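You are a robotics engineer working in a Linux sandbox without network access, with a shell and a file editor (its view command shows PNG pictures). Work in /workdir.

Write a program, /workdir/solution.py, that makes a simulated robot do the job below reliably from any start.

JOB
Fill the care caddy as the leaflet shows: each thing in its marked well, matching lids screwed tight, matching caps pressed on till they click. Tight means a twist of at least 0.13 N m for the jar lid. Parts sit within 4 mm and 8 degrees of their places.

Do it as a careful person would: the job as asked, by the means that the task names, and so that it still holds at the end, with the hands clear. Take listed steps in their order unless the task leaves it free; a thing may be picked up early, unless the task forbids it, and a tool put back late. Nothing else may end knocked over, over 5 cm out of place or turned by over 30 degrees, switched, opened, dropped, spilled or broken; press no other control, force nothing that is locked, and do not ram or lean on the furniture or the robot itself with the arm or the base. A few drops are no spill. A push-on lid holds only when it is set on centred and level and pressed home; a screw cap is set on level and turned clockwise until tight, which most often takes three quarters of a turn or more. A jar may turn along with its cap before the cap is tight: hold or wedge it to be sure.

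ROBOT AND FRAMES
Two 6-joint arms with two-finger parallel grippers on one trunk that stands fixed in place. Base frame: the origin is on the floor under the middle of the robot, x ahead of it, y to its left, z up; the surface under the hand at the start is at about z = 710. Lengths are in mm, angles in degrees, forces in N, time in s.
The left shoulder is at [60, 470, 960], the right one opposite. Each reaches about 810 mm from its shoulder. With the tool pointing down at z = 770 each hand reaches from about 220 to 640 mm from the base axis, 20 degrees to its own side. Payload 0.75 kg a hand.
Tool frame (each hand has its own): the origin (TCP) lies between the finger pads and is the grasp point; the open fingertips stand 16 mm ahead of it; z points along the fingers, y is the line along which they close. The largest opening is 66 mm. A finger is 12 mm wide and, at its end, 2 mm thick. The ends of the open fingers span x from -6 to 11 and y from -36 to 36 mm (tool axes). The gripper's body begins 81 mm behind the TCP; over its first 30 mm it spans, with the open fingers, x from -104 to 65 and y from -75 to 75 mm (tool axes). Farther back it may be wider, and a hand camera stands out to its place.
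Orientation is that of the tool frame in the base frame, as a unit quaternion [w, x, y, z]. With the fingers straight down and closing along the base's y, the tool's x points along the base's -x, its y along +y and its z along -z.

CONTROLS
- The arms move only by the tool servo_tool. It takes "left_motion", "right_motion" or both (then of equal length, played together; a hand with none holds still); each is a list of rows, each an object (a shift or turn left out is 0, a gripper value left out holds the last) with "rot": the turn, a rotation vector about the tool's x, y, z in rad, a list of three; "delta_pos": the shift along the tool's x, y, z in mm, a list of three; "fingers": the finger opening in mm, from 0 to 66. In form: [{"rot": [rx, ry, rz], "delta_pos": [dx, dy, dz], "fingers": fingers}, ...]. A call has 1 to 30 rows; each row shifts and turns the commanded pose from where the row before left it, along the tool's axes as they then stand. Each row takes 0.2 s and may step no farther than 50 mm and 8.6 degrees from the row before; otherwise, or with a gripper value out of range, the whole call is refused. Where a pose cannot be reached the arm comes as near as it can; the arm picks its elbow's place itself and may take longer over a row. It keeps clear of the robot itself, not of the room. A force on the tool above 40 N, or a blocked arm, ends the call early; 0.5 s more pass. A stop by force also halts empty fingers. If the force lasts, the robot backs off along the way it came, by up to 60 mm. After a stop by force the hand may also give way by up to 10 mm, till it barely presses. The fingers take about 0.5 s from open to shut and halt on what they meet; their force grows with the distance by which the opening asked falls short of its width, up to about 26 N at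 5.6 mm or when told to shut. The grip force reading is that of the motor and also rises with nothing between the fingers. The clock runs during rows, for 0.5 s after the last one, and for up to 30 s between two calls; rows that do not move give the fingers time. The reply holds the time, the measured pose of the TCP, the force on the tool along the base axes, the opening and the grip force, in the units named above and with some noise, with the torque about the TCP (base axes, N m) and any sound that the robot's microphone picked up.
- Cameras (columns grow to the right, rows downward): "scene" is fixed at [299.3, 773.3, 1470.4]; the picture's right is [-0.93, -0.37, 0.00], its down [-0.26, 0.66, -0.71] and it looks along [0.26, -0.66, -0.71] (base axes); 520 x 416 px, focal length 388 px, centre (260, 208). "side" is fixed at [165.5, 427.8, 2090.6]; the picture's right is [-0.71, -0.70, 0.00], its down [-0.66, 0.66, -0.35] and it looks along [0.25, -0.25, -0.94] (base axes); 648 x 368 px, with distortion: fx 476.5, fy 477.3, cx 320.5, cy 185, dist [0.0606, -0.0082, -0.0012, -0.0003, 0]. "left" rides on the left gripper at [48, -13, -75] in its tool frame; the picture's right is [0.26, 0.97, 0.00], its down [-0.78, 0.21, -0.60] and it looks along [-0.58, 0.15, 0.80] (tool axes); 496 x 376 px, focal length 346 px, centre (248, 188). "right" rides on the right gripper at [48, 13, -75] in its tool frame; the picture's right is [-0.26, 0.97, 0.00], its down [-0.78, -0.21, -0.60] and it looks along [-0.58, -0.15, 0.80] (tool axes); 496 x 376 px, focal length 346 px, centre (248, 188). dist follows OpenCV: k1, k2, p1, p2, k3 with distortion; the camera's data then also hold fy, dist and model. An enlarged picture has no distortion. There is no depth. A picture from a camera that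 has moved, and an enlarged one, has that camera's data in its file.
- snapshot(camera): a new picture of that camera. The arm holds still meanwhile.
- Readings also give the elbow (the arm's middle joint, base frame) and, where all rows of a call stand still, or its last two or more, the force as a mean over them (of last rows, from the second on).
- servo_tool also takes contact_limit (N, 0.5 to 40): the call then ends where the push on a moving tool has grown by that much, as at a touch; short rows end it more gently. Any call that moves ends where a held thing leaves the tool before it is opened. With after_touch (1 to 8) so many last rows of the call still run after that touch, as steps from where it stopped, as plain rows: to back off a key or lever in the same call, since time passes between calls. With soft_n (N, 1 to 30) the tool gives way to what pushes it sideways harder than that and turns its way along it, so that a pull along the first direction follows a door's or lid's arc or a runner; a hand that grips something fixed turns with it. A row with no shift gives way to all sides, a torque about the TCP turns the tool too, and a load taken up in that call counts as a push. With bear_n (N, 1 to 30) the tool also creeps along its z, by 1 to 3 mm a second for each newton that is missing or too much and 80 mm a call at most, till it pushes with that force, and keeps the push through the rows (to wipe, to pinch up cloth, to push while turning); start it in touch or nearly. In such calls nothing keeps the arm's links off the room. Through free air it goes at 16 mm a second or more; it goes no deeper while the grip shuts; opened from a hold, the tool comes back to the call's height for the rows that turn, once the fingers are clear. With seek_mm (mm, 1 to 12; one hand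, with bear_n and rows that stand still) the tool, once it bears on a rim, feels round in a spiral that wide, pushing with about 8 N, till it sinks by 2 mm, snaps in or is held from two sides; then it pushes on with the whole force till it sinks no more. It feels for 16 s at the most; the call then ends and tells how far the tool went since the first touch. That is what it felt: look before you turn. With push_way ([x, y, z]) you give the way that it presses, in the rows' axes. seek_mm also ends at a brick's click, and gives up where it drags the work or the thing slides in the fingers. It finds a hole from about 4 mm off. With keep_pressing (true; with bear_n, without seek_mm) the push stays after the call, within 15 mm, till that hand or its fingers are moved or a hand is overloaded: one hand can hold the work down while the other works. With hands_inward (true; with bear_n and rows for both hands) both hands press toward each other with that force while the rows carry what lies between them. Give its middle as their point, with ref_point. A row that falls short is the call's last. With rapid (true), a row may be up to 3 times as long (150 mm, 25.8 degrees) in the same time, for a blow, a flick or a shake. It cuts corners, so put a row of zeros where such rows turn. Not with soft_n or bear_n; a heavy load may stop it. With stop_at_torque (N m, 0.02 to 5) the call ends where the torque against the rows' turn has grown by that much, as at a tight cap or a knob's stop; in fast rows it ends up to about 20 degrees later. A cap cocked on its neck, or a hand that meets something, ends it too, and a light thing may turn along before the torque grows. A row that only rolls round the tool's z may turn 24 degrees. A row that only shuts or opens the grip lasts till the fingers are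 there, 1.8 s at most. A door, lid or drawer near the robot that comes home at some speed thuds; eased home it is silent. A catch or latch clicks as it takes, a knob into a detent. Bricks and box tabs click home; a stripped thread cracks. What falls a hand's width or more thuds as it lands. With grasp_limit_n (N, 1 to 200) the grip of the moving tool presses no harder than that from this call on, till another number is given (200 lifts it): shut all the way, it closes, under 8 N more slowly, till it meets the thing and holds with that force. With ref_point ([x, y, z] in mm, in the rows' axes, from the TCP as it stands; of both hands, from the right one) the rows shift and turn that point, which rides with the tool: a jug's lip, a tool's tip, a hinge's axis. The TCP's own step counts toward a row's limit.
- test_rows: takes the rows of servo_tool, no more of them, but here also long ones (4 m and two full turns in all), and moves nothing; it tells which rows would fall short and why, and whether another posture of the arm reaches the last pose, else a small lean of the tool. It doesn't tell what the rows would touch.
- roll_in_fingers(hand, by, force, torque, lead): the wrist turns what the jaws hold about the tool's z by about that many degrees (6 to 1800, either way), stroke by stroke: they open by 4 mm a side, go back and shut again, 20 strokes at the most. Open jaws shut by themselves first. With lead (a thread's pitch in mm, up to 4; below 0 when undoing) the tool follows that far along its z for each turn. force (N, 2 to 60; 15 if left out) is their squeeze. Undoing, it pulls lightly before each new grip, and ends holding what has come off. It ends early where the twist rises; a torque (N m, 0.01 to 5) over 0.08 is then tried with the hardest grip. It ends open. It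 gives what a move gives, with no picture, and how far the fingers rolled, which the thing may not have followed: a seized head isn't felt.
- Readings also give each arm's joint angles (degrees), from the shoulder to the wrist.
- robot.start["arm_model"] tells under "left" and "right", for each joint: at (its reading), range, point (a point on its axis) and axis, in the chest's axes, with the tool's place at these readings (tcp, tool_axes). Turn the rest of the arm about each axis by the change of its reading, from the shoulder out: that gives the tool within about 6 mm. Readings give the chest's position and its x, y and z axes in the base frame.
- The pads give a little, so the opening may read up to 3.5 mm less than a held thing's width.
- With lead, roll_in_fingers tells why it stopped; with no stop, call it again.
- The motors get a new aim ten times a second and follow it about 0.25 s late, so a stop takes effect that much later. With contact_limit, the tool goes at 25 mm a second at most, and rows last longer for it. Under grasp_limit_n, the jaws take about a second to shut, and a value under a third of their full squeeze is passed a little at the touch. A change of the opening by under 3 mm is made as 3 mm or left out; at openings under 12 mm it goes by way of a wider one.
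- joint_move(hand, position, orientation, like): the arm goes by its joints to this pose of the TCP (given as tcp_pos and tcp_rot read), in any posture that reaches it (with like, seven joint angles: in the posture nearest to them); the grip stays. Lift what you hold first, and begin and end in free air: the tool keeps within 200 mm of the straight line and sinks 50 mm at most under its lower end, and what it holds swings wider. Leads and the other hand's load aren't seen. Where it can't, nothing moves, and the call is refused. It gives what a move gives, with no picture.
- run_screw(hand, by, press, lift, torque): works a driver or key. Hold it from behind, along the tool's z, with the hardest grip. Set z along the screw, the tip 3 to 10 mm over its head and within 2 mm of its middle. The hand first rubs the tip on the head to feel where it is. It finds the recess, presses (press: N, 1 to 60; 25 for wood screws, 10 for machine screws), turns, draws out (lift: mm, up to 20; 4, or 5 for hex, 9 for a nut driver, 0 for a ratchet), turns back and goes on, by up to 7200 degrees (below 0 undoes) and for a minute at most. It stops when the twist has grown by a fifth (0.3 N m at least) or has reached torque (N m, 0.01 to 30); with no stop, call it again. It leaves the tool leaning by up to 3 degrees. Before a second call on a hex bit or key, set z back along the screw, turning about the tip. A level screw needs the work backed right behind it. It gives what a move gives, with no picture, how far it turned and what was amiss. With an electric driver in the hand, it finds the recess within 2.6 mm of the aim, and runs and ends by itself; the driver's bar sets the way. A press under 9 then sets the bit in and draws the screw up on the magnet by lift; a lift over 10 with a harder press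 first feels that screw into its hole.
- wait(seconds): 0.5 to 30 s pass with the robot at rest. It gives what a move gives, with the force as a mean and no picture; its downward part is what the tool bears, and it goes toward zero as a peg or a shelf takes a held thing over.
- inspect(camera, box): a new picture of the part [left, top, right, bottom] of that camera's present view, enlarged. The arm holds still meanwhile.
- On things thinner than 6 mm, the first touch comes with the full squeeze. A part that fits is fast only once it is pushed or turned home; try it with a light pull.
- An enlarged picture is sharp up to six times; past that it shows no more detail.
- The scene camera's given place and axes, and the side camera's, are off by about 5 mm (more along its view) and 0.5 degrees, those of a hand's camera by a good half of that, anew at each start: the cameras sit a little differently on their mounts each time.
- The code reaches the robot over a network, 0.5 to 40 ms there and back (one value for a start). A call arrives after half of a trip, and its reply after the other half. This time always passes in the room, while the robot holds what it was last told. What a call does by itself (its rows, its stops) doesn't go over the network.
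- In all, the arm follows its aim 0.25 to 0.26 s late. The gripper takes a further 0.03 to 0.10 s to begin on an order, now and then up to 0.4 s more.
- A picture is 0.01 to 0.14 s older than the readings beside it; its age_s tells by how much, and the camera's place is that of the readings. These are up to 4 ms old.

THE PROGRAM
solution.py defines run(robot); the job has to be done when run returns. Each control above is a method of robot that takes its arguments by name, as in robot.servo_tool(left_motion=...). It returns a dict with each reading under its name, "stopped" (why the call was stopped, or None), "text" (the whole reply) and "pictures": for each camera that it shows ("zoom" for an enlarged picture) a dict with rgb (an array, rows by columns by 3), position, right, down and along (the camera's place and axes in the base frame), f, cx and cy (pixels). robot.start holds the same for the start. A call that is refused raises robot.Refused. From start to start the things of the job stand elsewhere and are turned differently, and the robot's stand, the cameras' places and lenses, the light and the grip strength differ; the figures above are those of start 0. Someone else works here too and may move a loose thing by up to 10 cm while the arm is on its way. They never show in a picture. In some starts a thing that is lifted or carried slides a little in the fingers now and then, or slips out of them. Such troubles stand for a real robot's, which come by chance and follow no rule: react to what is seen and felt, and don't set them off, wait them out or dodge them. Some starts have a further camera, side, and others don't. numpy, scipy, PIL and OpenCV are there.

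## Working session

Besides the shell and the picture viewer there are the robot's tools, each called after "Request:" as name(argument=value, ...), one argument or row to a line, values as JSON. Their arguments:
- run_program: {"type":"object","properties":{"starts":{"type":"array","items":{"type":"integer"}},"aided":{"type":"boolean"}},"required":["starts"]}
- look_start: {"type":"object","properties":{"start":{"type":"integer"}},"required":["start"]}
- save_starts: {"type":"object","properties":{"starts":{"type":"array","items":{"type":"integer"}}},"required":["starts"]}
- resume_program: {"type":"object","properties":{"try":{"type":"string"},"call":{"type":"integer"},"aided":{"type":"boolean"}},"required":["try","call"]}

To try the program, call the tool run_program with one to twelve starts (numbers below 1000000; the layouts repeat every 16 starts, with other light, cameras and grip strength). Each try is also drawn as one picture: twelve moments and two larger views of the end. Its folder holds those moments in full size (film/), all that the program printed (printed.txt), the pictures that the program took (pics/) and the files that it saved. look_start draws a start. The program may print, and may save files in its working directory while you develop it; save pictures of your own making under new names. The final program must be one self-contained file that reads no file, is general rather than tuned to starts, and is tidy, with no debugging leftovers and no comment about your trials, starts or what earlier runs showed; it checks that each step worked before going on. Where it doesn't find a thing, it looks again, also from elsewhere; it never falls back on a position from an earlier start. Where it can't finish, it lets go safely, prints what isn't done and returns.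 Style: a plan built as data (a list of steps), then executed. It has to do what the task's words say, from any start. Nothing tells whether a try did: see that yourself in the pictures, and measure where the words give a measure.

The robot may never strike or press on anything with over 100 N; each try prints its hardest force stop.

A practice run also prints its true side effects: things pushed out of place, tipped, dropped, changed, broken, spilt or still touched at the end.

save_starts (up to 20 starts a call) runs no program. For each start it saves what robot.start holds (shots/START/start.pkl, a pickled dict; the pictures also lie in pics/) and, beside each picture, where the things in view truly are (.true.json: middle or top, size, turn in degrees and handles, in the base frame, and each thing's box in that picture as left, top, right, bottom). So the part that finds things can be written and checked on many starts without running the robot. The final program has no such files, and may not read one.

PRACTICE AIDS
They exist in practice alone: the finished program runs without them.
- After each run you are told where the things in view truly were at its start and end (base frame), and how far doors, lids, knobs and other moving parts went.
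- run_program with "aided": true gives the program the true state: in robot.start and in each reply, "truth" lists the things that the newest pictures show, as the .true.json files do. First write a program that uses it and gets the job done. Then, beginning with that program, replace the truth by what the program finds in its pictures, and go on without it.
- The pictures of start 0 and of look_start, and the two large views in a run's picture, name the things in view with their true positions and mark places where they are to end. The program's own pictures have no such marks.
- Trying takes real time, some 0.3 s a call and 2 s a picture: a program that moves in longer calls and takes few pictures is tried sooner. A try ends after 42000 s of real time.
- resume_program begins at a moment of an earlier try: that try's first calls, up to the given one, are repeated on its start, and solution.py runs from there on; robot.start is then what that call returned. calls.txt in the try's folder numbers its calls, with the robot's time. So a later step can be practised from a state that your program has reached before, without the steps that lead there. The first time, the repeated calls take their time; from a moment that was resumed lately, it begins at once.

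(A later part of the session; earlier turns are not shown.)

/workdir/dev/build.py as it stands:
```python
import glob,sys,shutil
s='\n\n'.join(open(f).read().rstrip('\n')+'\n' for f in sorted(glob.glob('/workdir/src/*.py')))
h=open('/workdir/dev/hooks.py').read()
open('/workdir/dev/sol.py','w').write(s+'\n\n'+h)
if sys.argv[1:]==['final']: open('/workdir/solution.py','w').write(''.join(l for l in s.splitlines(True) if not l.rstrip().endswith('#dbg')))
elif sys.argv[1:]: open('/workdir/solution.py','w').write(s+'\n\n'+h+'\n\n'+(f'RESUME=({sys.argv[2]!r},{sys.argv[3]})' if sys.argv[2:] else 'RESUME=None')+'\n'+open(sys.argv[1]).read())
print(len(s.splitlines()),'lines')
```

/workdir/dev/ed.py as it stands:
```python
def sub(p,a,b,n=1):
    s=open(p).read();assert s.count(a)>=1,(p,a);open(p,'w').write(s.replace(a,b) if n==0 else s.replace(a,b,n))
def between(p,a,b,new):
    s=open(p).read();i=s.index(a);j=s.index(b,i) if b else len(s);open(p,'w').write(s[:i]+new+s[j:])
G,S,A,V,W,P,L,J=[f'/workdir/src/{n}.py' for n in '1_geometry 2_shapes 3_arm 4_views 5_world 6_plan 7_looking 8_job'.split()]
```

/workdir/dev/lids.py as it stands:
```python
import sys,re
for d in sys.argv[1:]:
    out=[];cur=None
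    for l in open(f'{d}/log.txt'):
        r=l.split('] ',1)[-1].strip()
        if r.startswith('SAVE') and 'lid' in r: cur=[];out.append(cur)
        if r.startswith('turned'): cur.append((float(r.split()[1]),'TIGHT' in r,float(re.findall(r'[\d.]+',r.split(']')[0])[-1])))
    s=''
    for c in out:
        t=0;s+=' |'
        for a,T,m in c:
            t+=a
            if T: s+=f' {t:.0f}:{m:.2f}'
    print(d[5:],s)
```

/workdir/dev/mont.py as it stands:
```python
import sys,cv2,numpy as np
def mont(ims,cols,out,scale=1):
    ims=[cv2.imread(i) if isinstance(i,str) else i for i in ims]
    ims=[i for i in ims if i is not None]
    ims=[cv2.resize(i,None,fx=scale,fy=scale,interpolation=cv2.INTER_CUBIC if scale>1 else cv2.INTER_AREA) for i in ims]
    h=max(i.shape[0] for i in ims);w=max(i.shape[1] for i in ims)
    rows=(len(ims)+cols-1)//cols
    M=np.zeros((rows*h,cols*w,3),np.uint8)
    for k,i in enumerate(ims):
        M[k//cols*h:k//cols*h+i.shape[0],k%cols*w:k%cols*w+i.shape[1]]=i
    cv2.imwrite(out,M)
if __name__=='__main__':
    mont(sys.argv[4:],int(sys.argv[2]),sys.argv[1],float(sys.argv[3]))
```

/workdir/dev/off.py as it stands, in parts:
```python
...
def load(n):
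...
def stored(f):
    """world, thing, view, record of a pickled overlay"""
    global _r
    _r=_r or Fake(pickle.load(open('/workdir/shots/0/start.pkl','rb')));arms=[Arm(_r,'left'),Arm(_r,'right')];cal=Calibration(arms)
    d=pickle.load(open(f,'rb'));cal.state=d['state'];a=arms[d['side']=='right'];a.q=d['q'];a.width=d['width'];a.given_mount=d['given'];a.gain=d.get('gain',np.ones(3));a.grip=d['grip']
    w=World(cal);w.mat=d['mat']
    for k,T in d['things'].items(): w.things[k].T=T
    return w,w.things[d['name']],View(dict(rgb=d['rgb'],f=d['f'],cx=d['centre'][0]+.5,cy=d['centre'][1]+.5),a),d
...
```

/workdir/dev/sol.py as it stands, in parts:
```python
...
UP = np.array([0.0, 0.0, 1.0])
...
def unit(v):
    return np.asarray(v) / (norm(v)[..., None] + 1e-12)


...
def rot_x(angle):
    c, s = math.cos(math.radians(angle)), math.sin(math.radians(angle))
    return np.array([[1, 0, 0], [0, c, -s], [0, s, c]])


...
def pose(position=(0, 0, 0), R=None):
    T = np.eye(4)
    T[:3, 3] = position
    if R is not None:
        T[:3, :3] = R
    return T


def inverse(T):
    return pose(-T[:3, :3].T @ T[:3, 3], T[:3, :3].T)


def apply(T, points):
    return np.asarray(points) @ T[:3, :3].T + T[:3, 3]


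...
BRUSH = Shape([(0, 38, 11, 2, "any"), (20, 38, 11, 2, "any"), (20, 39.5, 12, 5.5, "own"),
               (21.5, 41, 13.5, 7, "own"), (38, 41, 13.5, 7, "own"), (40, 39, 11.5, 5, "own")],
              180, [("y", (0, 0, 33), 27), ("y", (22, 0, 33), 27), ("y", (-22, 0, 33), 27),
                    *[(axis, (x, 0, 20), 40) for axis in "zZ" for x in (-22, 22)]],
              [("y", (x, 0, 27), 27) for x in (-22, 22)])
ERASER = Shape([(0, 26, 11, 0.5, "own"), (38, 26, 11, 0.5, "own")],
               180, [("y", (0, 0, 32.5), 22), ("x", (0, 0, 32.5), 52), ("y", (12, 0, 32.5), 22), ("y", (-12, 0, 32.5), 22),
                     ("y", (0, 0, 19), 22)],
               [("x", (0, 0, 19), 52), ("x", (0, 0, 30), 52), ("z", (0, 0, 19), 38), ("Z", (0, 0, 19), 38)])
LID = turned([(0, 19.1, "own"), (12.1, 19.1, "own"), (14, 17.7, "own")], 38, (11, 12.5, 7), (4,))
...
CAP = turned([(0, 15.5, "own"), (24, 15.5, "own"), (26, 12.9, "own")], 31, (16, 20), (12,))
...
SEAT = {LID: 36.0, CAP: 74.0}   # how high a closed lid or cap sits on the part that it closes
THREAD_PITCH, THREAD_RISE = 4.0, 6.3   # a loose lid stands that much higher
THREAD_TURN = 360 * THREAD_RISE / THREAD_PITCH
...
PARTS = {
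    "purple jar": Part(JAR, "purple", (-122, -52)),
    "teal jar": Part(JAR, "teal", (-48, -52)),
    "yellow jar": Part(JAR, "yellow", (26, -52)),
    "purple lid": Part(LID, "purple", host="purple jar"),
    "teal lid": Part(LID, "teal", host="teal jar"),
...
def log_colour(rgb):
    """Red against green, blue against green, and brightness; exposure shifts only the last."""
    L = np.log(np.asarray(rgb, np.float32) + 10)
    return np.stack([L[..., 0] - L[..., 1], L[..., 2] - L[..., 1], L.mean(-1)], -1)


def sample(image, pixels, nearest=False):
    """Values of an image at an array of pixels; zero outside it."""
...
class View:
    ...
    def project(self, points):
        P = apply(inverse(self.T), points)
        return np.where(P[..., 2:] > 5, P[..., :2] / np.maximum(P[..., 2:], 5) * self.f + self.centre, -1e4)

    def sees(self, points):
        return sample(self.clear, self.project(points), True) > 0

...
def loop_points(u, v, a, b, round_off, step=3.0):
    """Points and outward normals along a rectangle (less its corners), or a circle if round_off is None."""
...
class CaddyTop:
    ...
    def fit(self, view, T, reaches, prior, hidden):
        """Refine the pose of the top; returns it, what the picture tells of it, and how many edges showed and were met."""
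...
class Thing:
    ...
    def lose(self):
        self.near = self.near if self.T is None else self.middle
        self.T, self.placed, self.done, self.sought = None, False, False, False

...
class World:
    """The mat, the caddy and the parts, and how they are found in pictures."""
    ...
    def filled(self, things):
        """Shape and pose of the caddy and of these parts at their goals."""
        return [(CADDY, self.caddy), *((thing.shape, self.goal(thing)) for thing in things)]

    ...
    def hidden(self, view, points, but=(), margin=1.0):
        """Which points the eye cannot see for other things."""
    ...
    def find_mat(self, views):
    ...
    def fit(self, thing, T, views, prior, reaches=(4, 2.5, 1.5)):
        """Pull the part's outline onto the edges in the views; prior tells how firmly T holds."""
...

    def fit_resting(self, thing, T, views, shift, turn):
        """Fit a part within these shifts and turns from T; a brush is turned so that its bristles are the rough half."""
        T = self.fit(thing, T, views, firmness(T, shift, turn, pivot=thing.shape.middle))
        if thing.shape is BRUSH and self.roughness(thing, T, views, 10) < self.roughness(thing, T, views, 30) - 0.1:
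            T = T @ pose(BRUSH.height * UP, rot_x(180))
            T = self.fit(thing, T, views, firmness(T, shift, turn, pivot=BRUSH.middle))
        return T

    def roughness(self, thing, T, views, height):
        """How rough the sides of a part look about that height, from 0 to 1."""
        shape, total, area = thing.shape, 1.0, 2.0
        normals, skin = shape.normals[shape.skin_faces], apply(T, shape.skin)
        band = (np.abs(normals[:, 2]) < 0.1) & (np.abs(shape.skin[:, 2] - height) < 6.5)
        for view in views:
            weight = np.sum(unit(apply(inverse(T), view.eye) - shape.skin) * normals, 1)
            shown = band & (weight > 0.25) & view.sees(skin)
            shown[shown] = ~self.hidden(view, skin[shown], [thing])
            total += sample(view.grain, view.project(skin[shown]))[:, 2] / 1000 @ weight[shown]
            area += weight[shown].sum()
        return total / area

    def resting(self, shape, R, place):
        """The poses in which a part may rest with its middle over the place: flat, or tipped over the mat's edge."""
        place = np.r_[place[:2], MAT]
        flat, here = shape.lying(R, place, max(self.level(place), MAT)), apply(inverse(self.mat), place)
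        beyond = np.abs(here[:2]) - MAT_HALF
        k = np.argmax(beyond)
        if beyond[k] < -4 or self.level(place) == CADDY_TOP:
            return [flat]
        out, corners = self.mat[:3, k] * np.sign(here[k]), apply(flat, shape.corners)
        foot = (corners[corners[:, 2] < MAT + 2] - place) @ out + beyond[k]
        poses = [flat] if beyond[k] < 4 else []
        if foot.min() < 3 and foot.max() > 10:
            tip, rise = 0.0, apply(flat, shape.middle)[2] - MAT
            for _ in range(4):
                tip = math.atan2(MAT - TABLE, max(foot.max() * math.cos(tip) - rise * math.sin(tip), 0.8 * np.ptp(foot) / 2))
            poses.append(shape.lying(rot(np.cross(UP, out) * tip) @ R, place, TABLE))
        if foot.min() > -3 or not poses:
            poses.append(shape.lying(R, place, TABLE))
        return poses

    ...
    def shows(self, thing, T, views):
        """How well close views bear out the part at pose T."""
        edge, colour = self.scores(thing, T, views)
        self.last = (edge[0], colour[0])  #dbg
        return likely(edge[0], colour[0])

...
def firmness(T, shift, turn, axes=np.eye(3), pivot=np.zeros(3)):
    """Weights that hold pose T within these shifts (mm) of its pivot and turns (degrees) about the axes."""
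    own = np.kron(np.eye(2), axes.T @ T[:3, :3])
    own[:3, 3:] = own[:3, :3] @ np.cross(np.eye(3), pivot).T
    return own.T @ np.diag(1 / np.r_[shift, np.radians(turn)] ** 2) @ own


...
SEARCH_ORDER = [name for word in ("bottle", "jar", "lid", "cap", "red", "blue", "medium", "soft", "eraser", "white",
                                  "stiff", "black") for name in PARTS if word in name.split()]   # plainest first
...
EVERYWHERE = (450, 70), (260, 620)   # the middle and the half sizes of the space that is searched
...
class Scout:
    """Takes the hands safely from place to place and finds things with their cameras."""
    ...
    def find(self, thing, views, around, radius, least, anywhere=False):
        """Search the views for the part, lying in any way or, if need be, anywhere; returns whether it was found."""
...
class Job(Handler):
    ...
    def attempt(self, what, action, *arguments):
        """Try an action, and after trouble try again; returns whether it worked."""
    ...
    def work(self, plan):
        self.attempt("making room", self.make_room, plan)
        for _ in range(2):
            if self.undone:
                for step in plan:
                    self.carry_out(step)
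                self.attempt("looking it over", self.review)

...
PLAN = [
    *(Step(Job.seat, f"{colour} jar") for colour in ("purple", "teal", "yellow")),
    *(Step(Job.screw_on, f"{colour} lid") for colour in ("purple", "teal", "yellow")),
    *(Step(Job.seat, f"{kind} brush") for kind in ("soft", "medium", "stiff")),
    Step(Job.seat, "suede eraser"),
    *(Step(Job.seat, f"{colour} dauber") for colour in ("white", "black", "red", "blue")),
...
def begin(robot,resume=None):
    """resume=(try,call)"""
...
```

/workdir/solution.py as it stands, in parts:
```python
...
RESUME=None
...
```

```bash
cd /workdir && python3 - <<'E'
import sys; sys.path.insert(0,'dev')
from ed import *
between(W,'    def fit_resting(','    def resting(','''    def fit_resting(self, thing, T, views, shift, turn):
        """Fit a part within these shifts and turns from T, and turn it end for end if its looks say so."""
        shape = thing.shape
        T = self.fit(thing, T, views, firmness(T, shift, turn, pivot=shape.middle))
        if self.is_reversed(thing, T, views):
            T = T @ pose(shape.height * UP, rot_x(180))
            T = self.fit(thing, T, views, firmness(T, shift, turn, pivot=shape.middle))
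        return T

    def is_reversed(self, thing, T, views):
        """Whether the part at pose T shows its bristles, its lettering or its hollow at the wrong end."""
        if thing.shape in ROUGH:
            rough, plain = (self.roughness(thing, T, views, *zone) for zone in ROUGH[thing.shape])
            return rough < plain - 0.1
        if thing.shape in HOLLOW and abs(T[2, 2]) > 0.9:
            shades = self.rim_shades(thing, T, views)
            return len(shades) > 15 and (np.median(shades) > 0.17) == (T[2, 2] > 0)
        return False

    def roughness(self, thing, T, views, height, half):
        """How rough the part's skin looks, from 0 to 1, in a box of these half sizes at that height."""
        shape, total, area = thing.shape, 1.0, 2.0
        normals, skin = shape.normals[shape.skin_faces], apply(T, shape.skin)
        zone = (np.abs(shape.skin - height * UP) < half).all(1)
        for view in views:
            weight = np.sum(unit(apply(inverse(T), view.eye) - shape.skin) * normals, 1)
            shown = zone & (weight > 0.25) & view.sees(skin)
            shown[shown] = ~self.hidden(view, skin[shown], [thing])
            total += sample(view.grain, view.project(skin[shown]))[:, 2] / 1000 @ weight[shown]
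            area += weight[shown].sum()
        return total / area

    def rim_shades(self, thing, T, views):
        """All round the upper end of a lid or cap: how much darker it is inside than where a rim would be."""
        end, shades = apply(T, thing.shape.height * UP * (T[2, 2] > 0)), []
        rings = np.array([end + loop_points(0, 0, 1, 1, None, 0.17)[0] * (HOLLOW[thing.shape] + out) for out in (1.5, -2)])
        for view in views:
            shown = view.sees(rings).all(0) & ~self.hidden(view, rings[0], [thing]) & (unit(view.eye - end)[2] > 0.4)
            rim, inside = log_colour(sample(view.rgb, view.project(rings)))[:, shown, 2]
            shades.extend(rim - inside)
        return shades

''')
sub(S,'''THREAD_PITCH, THREAD_RISE''','''HOLLOW = {LID: 16.0, CAP: 12.0}   # the radius of the opening underneath
ROUGH = {BRUSH: [(height, (45, 15, 6.5)) for height in (10, 30)],     # height and half sizes of a rough zone
         ERASER: [(height, (20, 6, 1)) for height in (38, 0)]}        # and of its plain counterpart
THREAD_PITCH, THREAD_RISE''')
E
python3 dev/build.py && cat > dev/t61.py <<'E'
import sys; sys.path.insert(0,'/workdir/dev')
from off import *
import collections
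fs=sorted(glob.glob('/workdir/runs/02[49]_*/d/*_check.pkl')+glob.glob('/workdir/runs/03*/d/*_check.pkl')+glob.glob('/workdir/runs/03*/d/*_turned.pkl'))
c=collections.Counter()
for f in fs:
    try: d=pickle.load(open(f,'rb'))
    except Exception: continue
    if PARTS[d['name']].shape not in (LID,CAP,ERASER,BRUSH): continue
    w,t,v,d=stored(f);T=d['T']
    if w.shows(t,T,[v])<0.2: continue
    a=w.is_reversed(t,T,[v]); b=w.is_reversed(t,T@pose(t.shape.height*UP,rot_x(180)),[v])
    c[d['name'].split()[1],round(T[2,2]),bool(a),bool(b)]+=1
    if a: print(f[14:],d['name'],round(T[2,2],1))
for k in sorted(c): print(k,c[k])
E
python3 dev/t61.py
```

```text
2208 lines
032_start224/d/0231_check.pkl purple lid -1.0
032_start224/d/0234_turned.pkl purple lid -1.0
032_start224/d/0237_turned.pkl purple lid -1.0
032_start224/d/0241_turned.pkl purple lid -1.0
032_start224/d/0244_turned.pkl purple lid -1.0
('brush', -1, False, False) 2
('brush', 0, False, False) 7
('brush', 0, False, True) 15
('brush', 1, False, False) 94
('brush', 1, False, True) 26
('cap', -1, False, False) 1
('cap', -1, False, True) 9
('cap', 0, False, False) 12
('cap', 1, False, False) 2
('cap', 1, False, True) 78
('eraser', -1, False, False) 1
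('eraser', -1, False, True) 4
('eraser', 0, False, False) 3
('eraser', 0, False, True) 3
('eraser', 1, False, True) 23
('lid', -1, False, True) 5
('lid', -1, True, False) 5
('lid', 0, False, False) 7
('lid', 1, False, True) 99
```

```bash
cd /workdir && cat dev/t39.py dev/t40.py; cat > dev/t62.py <<'E'
import sys; sys.path.insert(0,'/workdir/dev')
from off import *
for n in map(int,sys.argv[1:]):
    r,arms,cal,views=load(n);s=Scout.__new__(Scout);s.arms=arms;s.calibration=cal;s.world=w=World(cal);w.find_mat([v for v in views if v.tag!='cal'])
    out=[]
    for name in SEARCH_ORDER:
        t=w.things[name];s.find(t,views,*EVERYWHERE,0.12)
        if t.T is None: out.append(name+' MISSING')
        elif t.T[2,2]<0.9: out.append(f'{name} {t.T[2,2]:.1f}')
    print(n,out,flush=True)
E
(cd dev; time (python3 t62.py 0 1 2 3 4 5 6 7 > ../v/a.txt & python3 t62.py 8 9 10 11 12 13 14 15 > ../v/b.txt; wait)); cat v/a.txt v/b.txt
```

```text
"""find on stored surveys; results into /tmp/find/NAME.pkl"""
from off import *
import resource,sol
sol.log=lambda *a:None
os.makedirs('/tmp/find',exist_ok=True)
for key in sys.argv[1:]:
    t0=time.process_time()
    if key.isdigit(): r,arms,cal,views=load(int(key));n=int(key)
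    else: arms,cal,views,d=survey('runs/'+key);n=int(key.split('start')[1])
    w=World(cal);w.find_mat([v for v in views if v.tag!='cal']);s=Scout.__new__(Scout);s.world=w;out={}
    for name in SEARCH_ORDER:
        t=w.things[name];s.find(t,views,(450,70),(260,620),.12)
        out[name]=None if t.T is None else (inverse(cal.caddy)@t.T,w.score(t,t.T,w.best_views(views,t.middle,6)))
    pickle.dump((n,out),open(f'/tmp/find/{key}.pkl','wb'));print(key,round(time.process_time()-t0),'s',resource.getrusage(0).ru_maxrss//1024,'MB',flush=True)
from off import *
for f in sorted(glob.glob('/tmp/find/*.pkl')):
    n,out=pickle.load(open(f,'rb'));ref=pickle.load(open(f'/tmp/find/{n%16}.pkl','rb'))[1];bad=[]
    for k,v in out.items():
        sh=PARTS[k].shape
        if v is None or ref[k] is None: bad.append((k,None));continue
        d=norm(apply(v[0],sh.middle)-apply(ref[k][0],sh.middle));a=angle_between(v[0][:3,2],ref[k][0][:3,2])
        if d>4 or a>8 or v[1]<.22: bad.append((k,round(float(d),1),round(a),round(float(v[1]),2)))
    print(f[10:-4],n%16,'median',np.median([v[1] for v in out.values() if v]).round(2),bad)
0 []
1 ['medium brush -0.0', 'soft brush 0.0']
2 []
3 ['freshener bottle -0.0']
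4 ['medium brush 0.0']
5 []
6 []
7 []
8 []
9 ['freshener bottle -0.0', 'stiff brush -0.0']
10 []
11 ['stiff brush -0.0']
12 []
13 ['stiff brush 0.0']
14 []
15 ['freshener bottle -0.0']
real	4m50.291s
user	9m3.226s
sys	0m1.474s
```

```bash
cd /workdir
cat > dev/e13.py <<'E'
def run(robot):
    job=begin(robot,RESUME)
    for name in ('purple lid','yellow lid','green cap','pink cap','suede eraser'): job.world.things[name].lose()
    job.work(PLAN)
    job.attempt("withdrawing", job.withdraw)
    print("Not done: " + ", ".join(job.undone) if job.undone else "The caddy is filled.")
E
python3 dev/build.py dev/e13.py 032_start224 753
```

```text
2208 lines
```

Request:
resume_program(
  try="032_start224",
  call=753,
)

```text
start 224: the program ran to its end; ended at 3382 s after 1511 calls; force stops 0; side effects: none; picture: runs/033_start224/film.png
truly, at the start (base frame, mm): care caddy middle [514.0, 50.0, 730.0], turned -90.0 degrees; cleaner bottle middle [594.0, 350.0, 763.0], turned -90.0 degrees; protector bottle middle [620.0, 262.0, 763.0], turned -124.0 degrees; freshener bottle middle [532.0, 365.0, 763.0], turned -152.0 degrees; paint dauber middle [600.0, -275.0, 755.0], turned -90.0 degrees; paint dauber middle [607.0, -181.0, 755.0], turned -156.0 degrees; paint dauber middle [600.0, -330.0, 755.0], turned -90.0 degrees; paint dauber middle [509.0, -378.0, 749.0], turned -8.0 degrees; soft sneaker brush middle [437.0, 252.0, 736.0], turned -3.0 degrees; medium sneaker brush middle [298.0, 307.0, 730.0], turned 123.0 degrees; stiff sneaker brush middle [393.0, 456.0, 736.0], turned -81.0 degrees; cream jar middle [538.0, -250.0, 738.0], turned -90.0 degrees; cream jar middle [538.0, -325.0, 738.0], turned -90.0 degrees; cream jar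 middle [270.0, -138.0, 732.0], turned -57.0 degrees; suede eraser middle [349.0, -260.0, 733.0], turned -147.0 degrees; spray cap middle [526.0, 441.0, 729.0], turned -143.0 degrees
truly, at the end (base frame, mm): care caddy middle [517.0, 49.0, 730.0], turned -90.0 degrees; cleaner bottle middle [588.0, 176.0, 771.0], turned -110.0 degrees; protector bottle middle [587.0, 118.0, 771.0], turned -123.0 degrees; freshener bottle middle [587.0, 60.0, 771.0], turned -159.0 degrees; paint dauber middle [587.0, 11.0, 763.0], turned -14.0 degrees; paint dauber middle [587.0, -25.0, 763.0], turned -136.0 degrees; paint dauber middle [587.0, -61.0, 763.0], turned -57.0 degrees; paint dauber middle [587.0, -98.0, 763.0], turned 58.0 degrees; soft sneaker brush middle [527.0, 156.0, 744.0], turned -90.0 degrees; medium sneaker brush middle [526.0, 48.0, 744.0], turned 90.0 degrees; stiff sneaker brush middle [526.0, -59.0, 744.0], turned -91.0 degrees; cream jar middle [465.0, 171.0, 746.0], turned 87.0 degrees; cream jar middle [465.0, 97.0, 746.0], turned -3.0 degrees; cream jar middle [465.0, 23.0, 746.0], turned 177.0 degrees; suede eraser middle [465.0, -64.0, 743.0], turned -90.0 degrees; spray cap middle [588.0, 176.0, 811.0], turned -20.0 degrees
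yellow lid: the yellow lid is not where it was
yellow lid: it does not go in
yellow lid: the yellow lid is not where it was
suede eraser: the suede eraser is not where it was
pink cap: the pink cap is not where it was
The caddy is filled.
```

```bash
cd /workdir && grep -E "find|leaning|hop|TROUBLE|check|stuck|SAVE" runs/033_start224/log.txt | grep -v -E "jar|dauber|bottle" | cut -c1-150; python3 dev/lids.py runs/033_start224
```

```text
[763 1440] find purple lid 0.71 [433.08 283.5  722.92] [0. 0. 1.]
[773 1455] find yellow lid 0.81 [ 435.36 -188.98  723.42] [ 0. -0. -1.]
[783 1472] find suede eraser 0.62 [291.03 168.69 729.03] [ 0.  0. -1.]
[793 1490] find green cap 0.59 [281.35  -3.48 723.41] [-0.  0. -1.]
[803 1506] find pink cap 0.83 [296.7  420.77 723.38] [-0.  0. -1.]
[970 1725] SAVE 970 purple lid
[970 1725] hop purple lid left lean 0.0 open 58.0 None 1.9
[974 1735] check purple lid 0.58 [0.62 0.9 ] [0.46 0.01 0.07] [-0.   -0.01 -0.01]
[1058 1867] SAVE 1058 teal lid
[1058 1867] hop teal lid left lean 0.01 open 58.0 None 2.66
[1061 1872] check teal lid 0.68 [0.74 0.88] [-0.39 -0.43 -0.01] [ 0.  -0.   0.2]
[1083 1894]    stuck off [-0.3  -0.33  9.01] rot [ 0.1  -0.21 -0.21] F [-9.   6.1  7.7] M [-0.03 -0.14  0.03] lag [-0.74  1.7  -0.3   0.22  0.73 -0.32
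[1155 2008] SAVE 1155 yellow lid
[1155 2008] hop yellow lid right lean -40.0 open 58.0 [ 292.  -293.   729.1] 32.5
[1159 2030] check yellow lid 0.45 [0.83 0.29] [-0.47 -0.05 -0.53] [-0.   -0.   -0.25]
[1183 2058] check yellow lid 0.18 [0.35 0.24] [ 0.84 -2.2   0.24] [0.   0.   1.12]
[1183 2058] TROUBLE yellow lid the yellow lid is not where it was
[1196 2076] find yellow lid 0.74 [ 296.78 -298.95  729.32] [-0.  1. -0.]
[1196 2076] hop yellow lid right lean 50.02 open 58.0 None 10.92
[1200 2099] check yellow lid 0.38 [0.76 0.23] [-0.15  0.3  -0.73] [ 0.   -0.   -0.16]
[1221 2123]    stuck off [ 0.59  1.87 11.75] rot [ 0.52 -0.21 -0.29] F [-4.7 -3.1  8.2] M [ 0.04 -0.06 -0.02] lag [-0.53  1.13 -0.04 -1.1   0.14  0.02
[1235 2133]    stuck off [ 1.21  0.1  11.04] rot [-0.01 -0.25  0.11] F [-11.1  -8.4   9.1] M [ 0.03 -0.19 -0.02] lag [-0.19  1.49  0.12 -0.85  0.21 -0
[1249 2144]    stuck off [ 0.37  1.46 10.54] rot [ 0.33 -0.09  0.26] F [-6.2 -4.5 10.3] M [-0.02 -0.04 -0.03] lag [-0.11  1.07  1.18 -1.08 -0.05  0.74
[1263 2154]    stuck off [ 2.58  1.39 10.38] rot [ 0.21  0.06 -0.13] F [-1.6 -0.6  7.9] M [-0.06 -0.04 -0.17] lag [-0.09  1.06  1.13 -0.6   0.21 -0.22
[1281 2168]    stuck off [-0.63  3.26 10.12] rot [ 0.34  0.15 -0.12] F [10.1  8.8  7.5] M [-0.24  0.19  0.09] lag [-0.51  1.88  0.65 -1.    0.52 -0.35
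[1295 2178]    stuck off [ 0.54 -2.   10.22] rot [-0.05 -0.17  0.35] F [-10.   -8.1   8.9] M [ 0.21 -0.05 -0.12] lag [ 0.49  1.3   0.88 -1.11 -0.28 -0
[1311 2190]    stuck off [0.71 1.79 9.95] rot [0.04 0.22 0.08] F [-3.2 -1.8  9.7] M [ 0.15  0.02 -0.16] lag [-0.4   1.32  1.74 -1.76  0.06 -0.18] w 35
[1328 2203]    stuck off [-1.96  0.04 10.08] rot [ 0.21  0.14 -0.03] F [-3.3 -3.   7.8] M [-0.14  0.24  0.02] lag [-0.46  1.69 -0.47 -0.63  0.34 -0.07
[1342 2214]    stuck off [ 2.66 -0.86 10.17] rot [0.24 0.04 0.05] F [-5.1 -4.2  7.9] M [ 0.01 -0.13 -0.07] lag [ 0.36  1.    1.52 -0.7  -0.31 -0.1 ] w
[1355 2223]    stuck off [-0.43  3.73 10.03] rot [ 0.31 -0.1   0.28] F [6.9 5.7 6.9] M [-0.15  0.18 -0.02] lag [-0.12  1.06  0.65 -1.03  0.06 -0.44] w
[1373 2237]    stuck off [-1.32 -1.16 10.08] rot [ 0.23 -0.04  0.04] F [-10.9  -8.8   8.4] M [ 0.14 -0.06 -0.07] lag [ 0.53  1.53  0.43 -0.54  0.24 -0
[1377 2240] TROUBLE yellow lid it does not go in
[1396 2266] check yellow lid 0.7 [0.87 0.7 ] [ 0.18  0.04 14.27] [ 115.98 -137.63   -0.  ]
[1396 2266] hop yellow lid right lean -40.02 open 58.0 [ 292.  -293.   729.1] 31.9
[1399 2280] check yellow lid 0.62 [0.86 0.56] [-0.01 -0.08 -0.02] [-0.    0.    0.31]
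[1423 2308] check yellow lid 0.1 [0.2  0.21] [-0.25  0.42  0.19] [0.   0.   1.51]
[1423 2308] TROUBLE yellow lid the yellow lid is not where it was
[1436 2326] find yellow lid 0.75 [ 300.24 -299.32  729.31] [-0.  1.  0.]
[1436 2326] hop yellow lid right lean 44.98 open 58.0 None 12.07
[1439 2345] check yellow lid 0.8 [0.84 0.94] [-0.73  0.35 -0.11] [-0.    0.    0.93]
[1555 2522] SAVE 1555 soft brush
[1555 2522] hop soft brush left lean -0.02 open 47.0 None 2.42
[1558 2527] check soft brush 0.81 [0.85 0.92] [-0.52 -0.21  0.23] [-0.01 -0.01 -0.03]
[1590 2558] SAVE 1590 medium brush
[1590 2558] hop medium brush left lean 25.02 open 47.0 None 3.71
[1593 2562] check medium brush 0.5 [0.6  0.74] [-0.79  0.31 -0.34] [-0.03 -0.02 -0.09]
[1622 2590] SAVE 1622 stiff brush
[1622 2590] hop stiff brush left lean 14.99 open 47.0 [ 276. -108.  710.] 10.13
[1626 2602] check stiff brush 0.4 [0.5  0.71] [-0.96 -0.9   0.4 ] [ 0.04  0.   -3.79]
[1649 2632] check stiff brush 0.49 [0.6  0.71] [0.05 0.74 0.47] [-0.07 -0.03  0.5 ]
[1649 2632] hop stiff brush right lean -15.07 open 47.0 None 3.35
[1653 2643] check stiff brush 0.5 [0.62 0.7 ] [-0.17 -0.34  0.27] [-0.03  0.09 -0.01]
[1686 2681] SAVE 1686 suede eraser
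[1686 2681] hop suede eraser left lean 44.96 open 42.0 [292. 331. 736.] 21.78
[1691 2701] check suede eraser 0.55 [0.64 0.78] [-2.54 -2.09 -0.44] [ 0.05 -0.03 -0.21]
[1715 2732] check suede eraser 0.39 [0.57 0.52] [ 0.79  0.1  -0.01] [ 0.04 -0.01 -1.07]
[1715 2732] hop suede eraser left lean 60.04 open 42.0 None 8.32
[1719 2748] check suede eraser 0.0 [0. 0.] [0. 0. 0.] [0. 0. 0.]
[1719 2748] TROUBLE suede eraser the suede eraser is not where it was
[1733 2769] find suede eraser 0.62 [291.96 311.77 735.97] [-1. -0. -0.]
[1733 2769] hop suede eraser left lean 60.01 open 42.0 None 8.35
[1736 2784] check suede eraser 0.6 [0.64 0.89] [-0.07  3.17 -0.05] [-0.05  0.03  0.95]
[1760 2809]    stuck off [ 1.02 -1.7  13.47] rot [-0.32 -0.28 -0.11] F [ 4.5 -2.5  8.1] M [ 0.02  0.42 -0.42] lag [-0.18  0.92  0.98 -0.66 -0.5   0.3 
[2018 3081] SAVE 2018 green cap
[2018 3081] hop green cap left lean 45.01 open 51.0 [300.  299.  725.5] 21.68
[2021 3097] check green cap 0.6 [0.71 0.77] [-0.99 -0.51 -0.08] [-0.   -0.01  0.52]
[2045 3125] check green cap 0.74 [0.78 0.93] [ 2.06  0.09 -0.07] [ 0.02 -0.    0.07]
[2045 3125] hop green cap left lean -39.98 open 51.0 None 6.72
[2049 3134] check green cap 0.63 [0.74 0.76] [-0.08  0.39  0.14] [ 0.02 -0.   -0.13]
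[2083 3170] SAVE 2083 orange cap
[2083 3170] hop orange cap left lean 15.0 open 51.0 None 2.83
[2086 3175] check orange cap 0.65 [0.8 0.7] [-0.24 -0.62 -0.06] [-0.01 -0.   -0.04]
[2146 3229] SAVE 2146 pink cap
[2146 3229] hop pink cap left lean -40.01 open 51.0 [300.  407.  725.5] 20.85
[2149 3243] check pink cap 0.76 [0.84 0.85] [ 0.44 -0.33 -0.08] [ 0.01  0.   -0.17]
[2172 3270] check pink cap 0.04 [0.07 0.27] [ 29.19 -23.31   0.1 ] [  0.     0.   102.48]
[2172 3270] TROUBLE pink cap the pink cap is not where it was
[2185 3289] find pink cap 0.79 [313.8  420.   725.61] [0. 1. 0.]
[2185 3289] hop pink cap left lean -39.98 open 51.0 None 5.75
[2188 3295] check pink cap 0.71 [0.81 0.81] [-0.04  0.12  0.13] [0.02 0.   0.07]
[2221 3328]    stuck off [-0.12 -1.53  9.01] rot [-0.05 -0.21  0.2 ] F [ 1.4 -0.8  8.8] M [0.01 0.09 0.16] lag [ 0.02  1.62  0.81  1.65 -0.13 -1.49] w
033_start224  | 545:0.83 548:0.81 | 544:0.54 547:0.65 | 546:0.70 551:0.81
```

View /workdir/runs/033_start224/film.png

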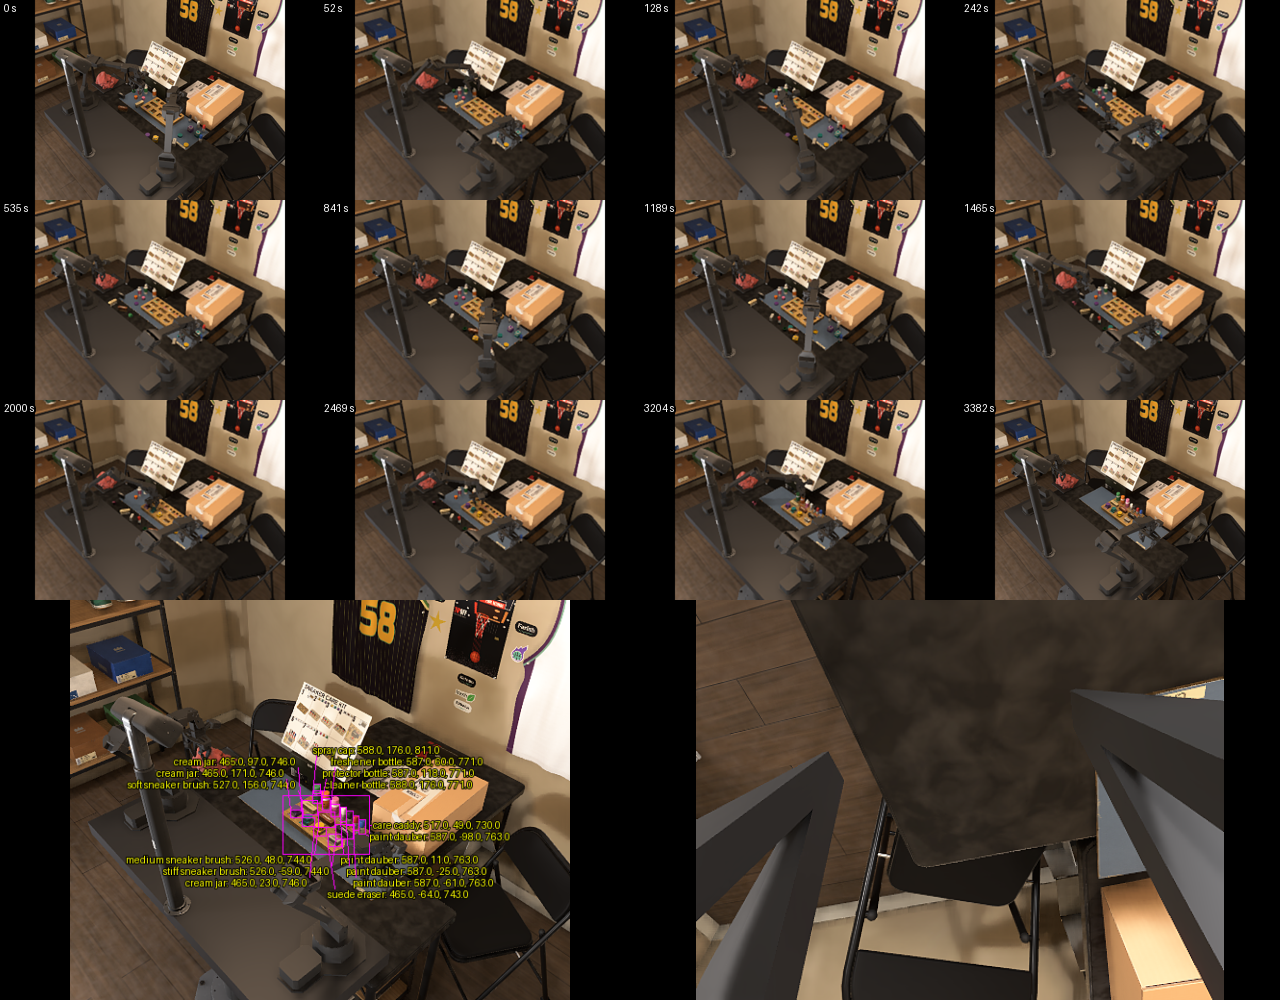

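```bash
cd /workdir && D=runs/033_start224/d; grep -A8 "^\[1715" runs/033_start224/log.txt | cut -c1-150| head -12; python3 dev/mont.py v/a.png 3 1 $D/1715_check.jpg $D/1719_check.jpg $D/1736_check.jpg $D/1183_check.jpg $D/1423_check.jpg $D/2172_check.jpg
```

```text
[1715 2732]    caddy None 0 [0 0] [514.74  44.02 -90.76]
[1715 2732] check suede eraser 0.39 [0.57 0.52] [ 0.79  0.1  -0.01] [ 0.04 -0.01 -1.07]
[1715 2732] hop suede eraser left lean 60.04 open 42.0 None 8.32
[1715 2732] travel left 840 0 11
[1719 2748]    caddy None 0 [0 0] [514.74  44.02 -90.76]
[1719 2748] check suede eraser 0.0 [0. 0.] [0. 0. 0.] [0. 0. 0.]
[1719 2748] TROUBLE suede eraser the suede eraser is not where it was
[1723 2753] travel left 0 0 11
[1727 2762]    caddy True 0 [434.   359.     0.41] [514.88  44.   -90.82]
[1727 2762] travel left 0 0 11
[1730 2766]    caddy True 0 [355.   284.     1.38] [514.99  43.8  -90.85]
[1730 2766] travel left 0 0 11
```

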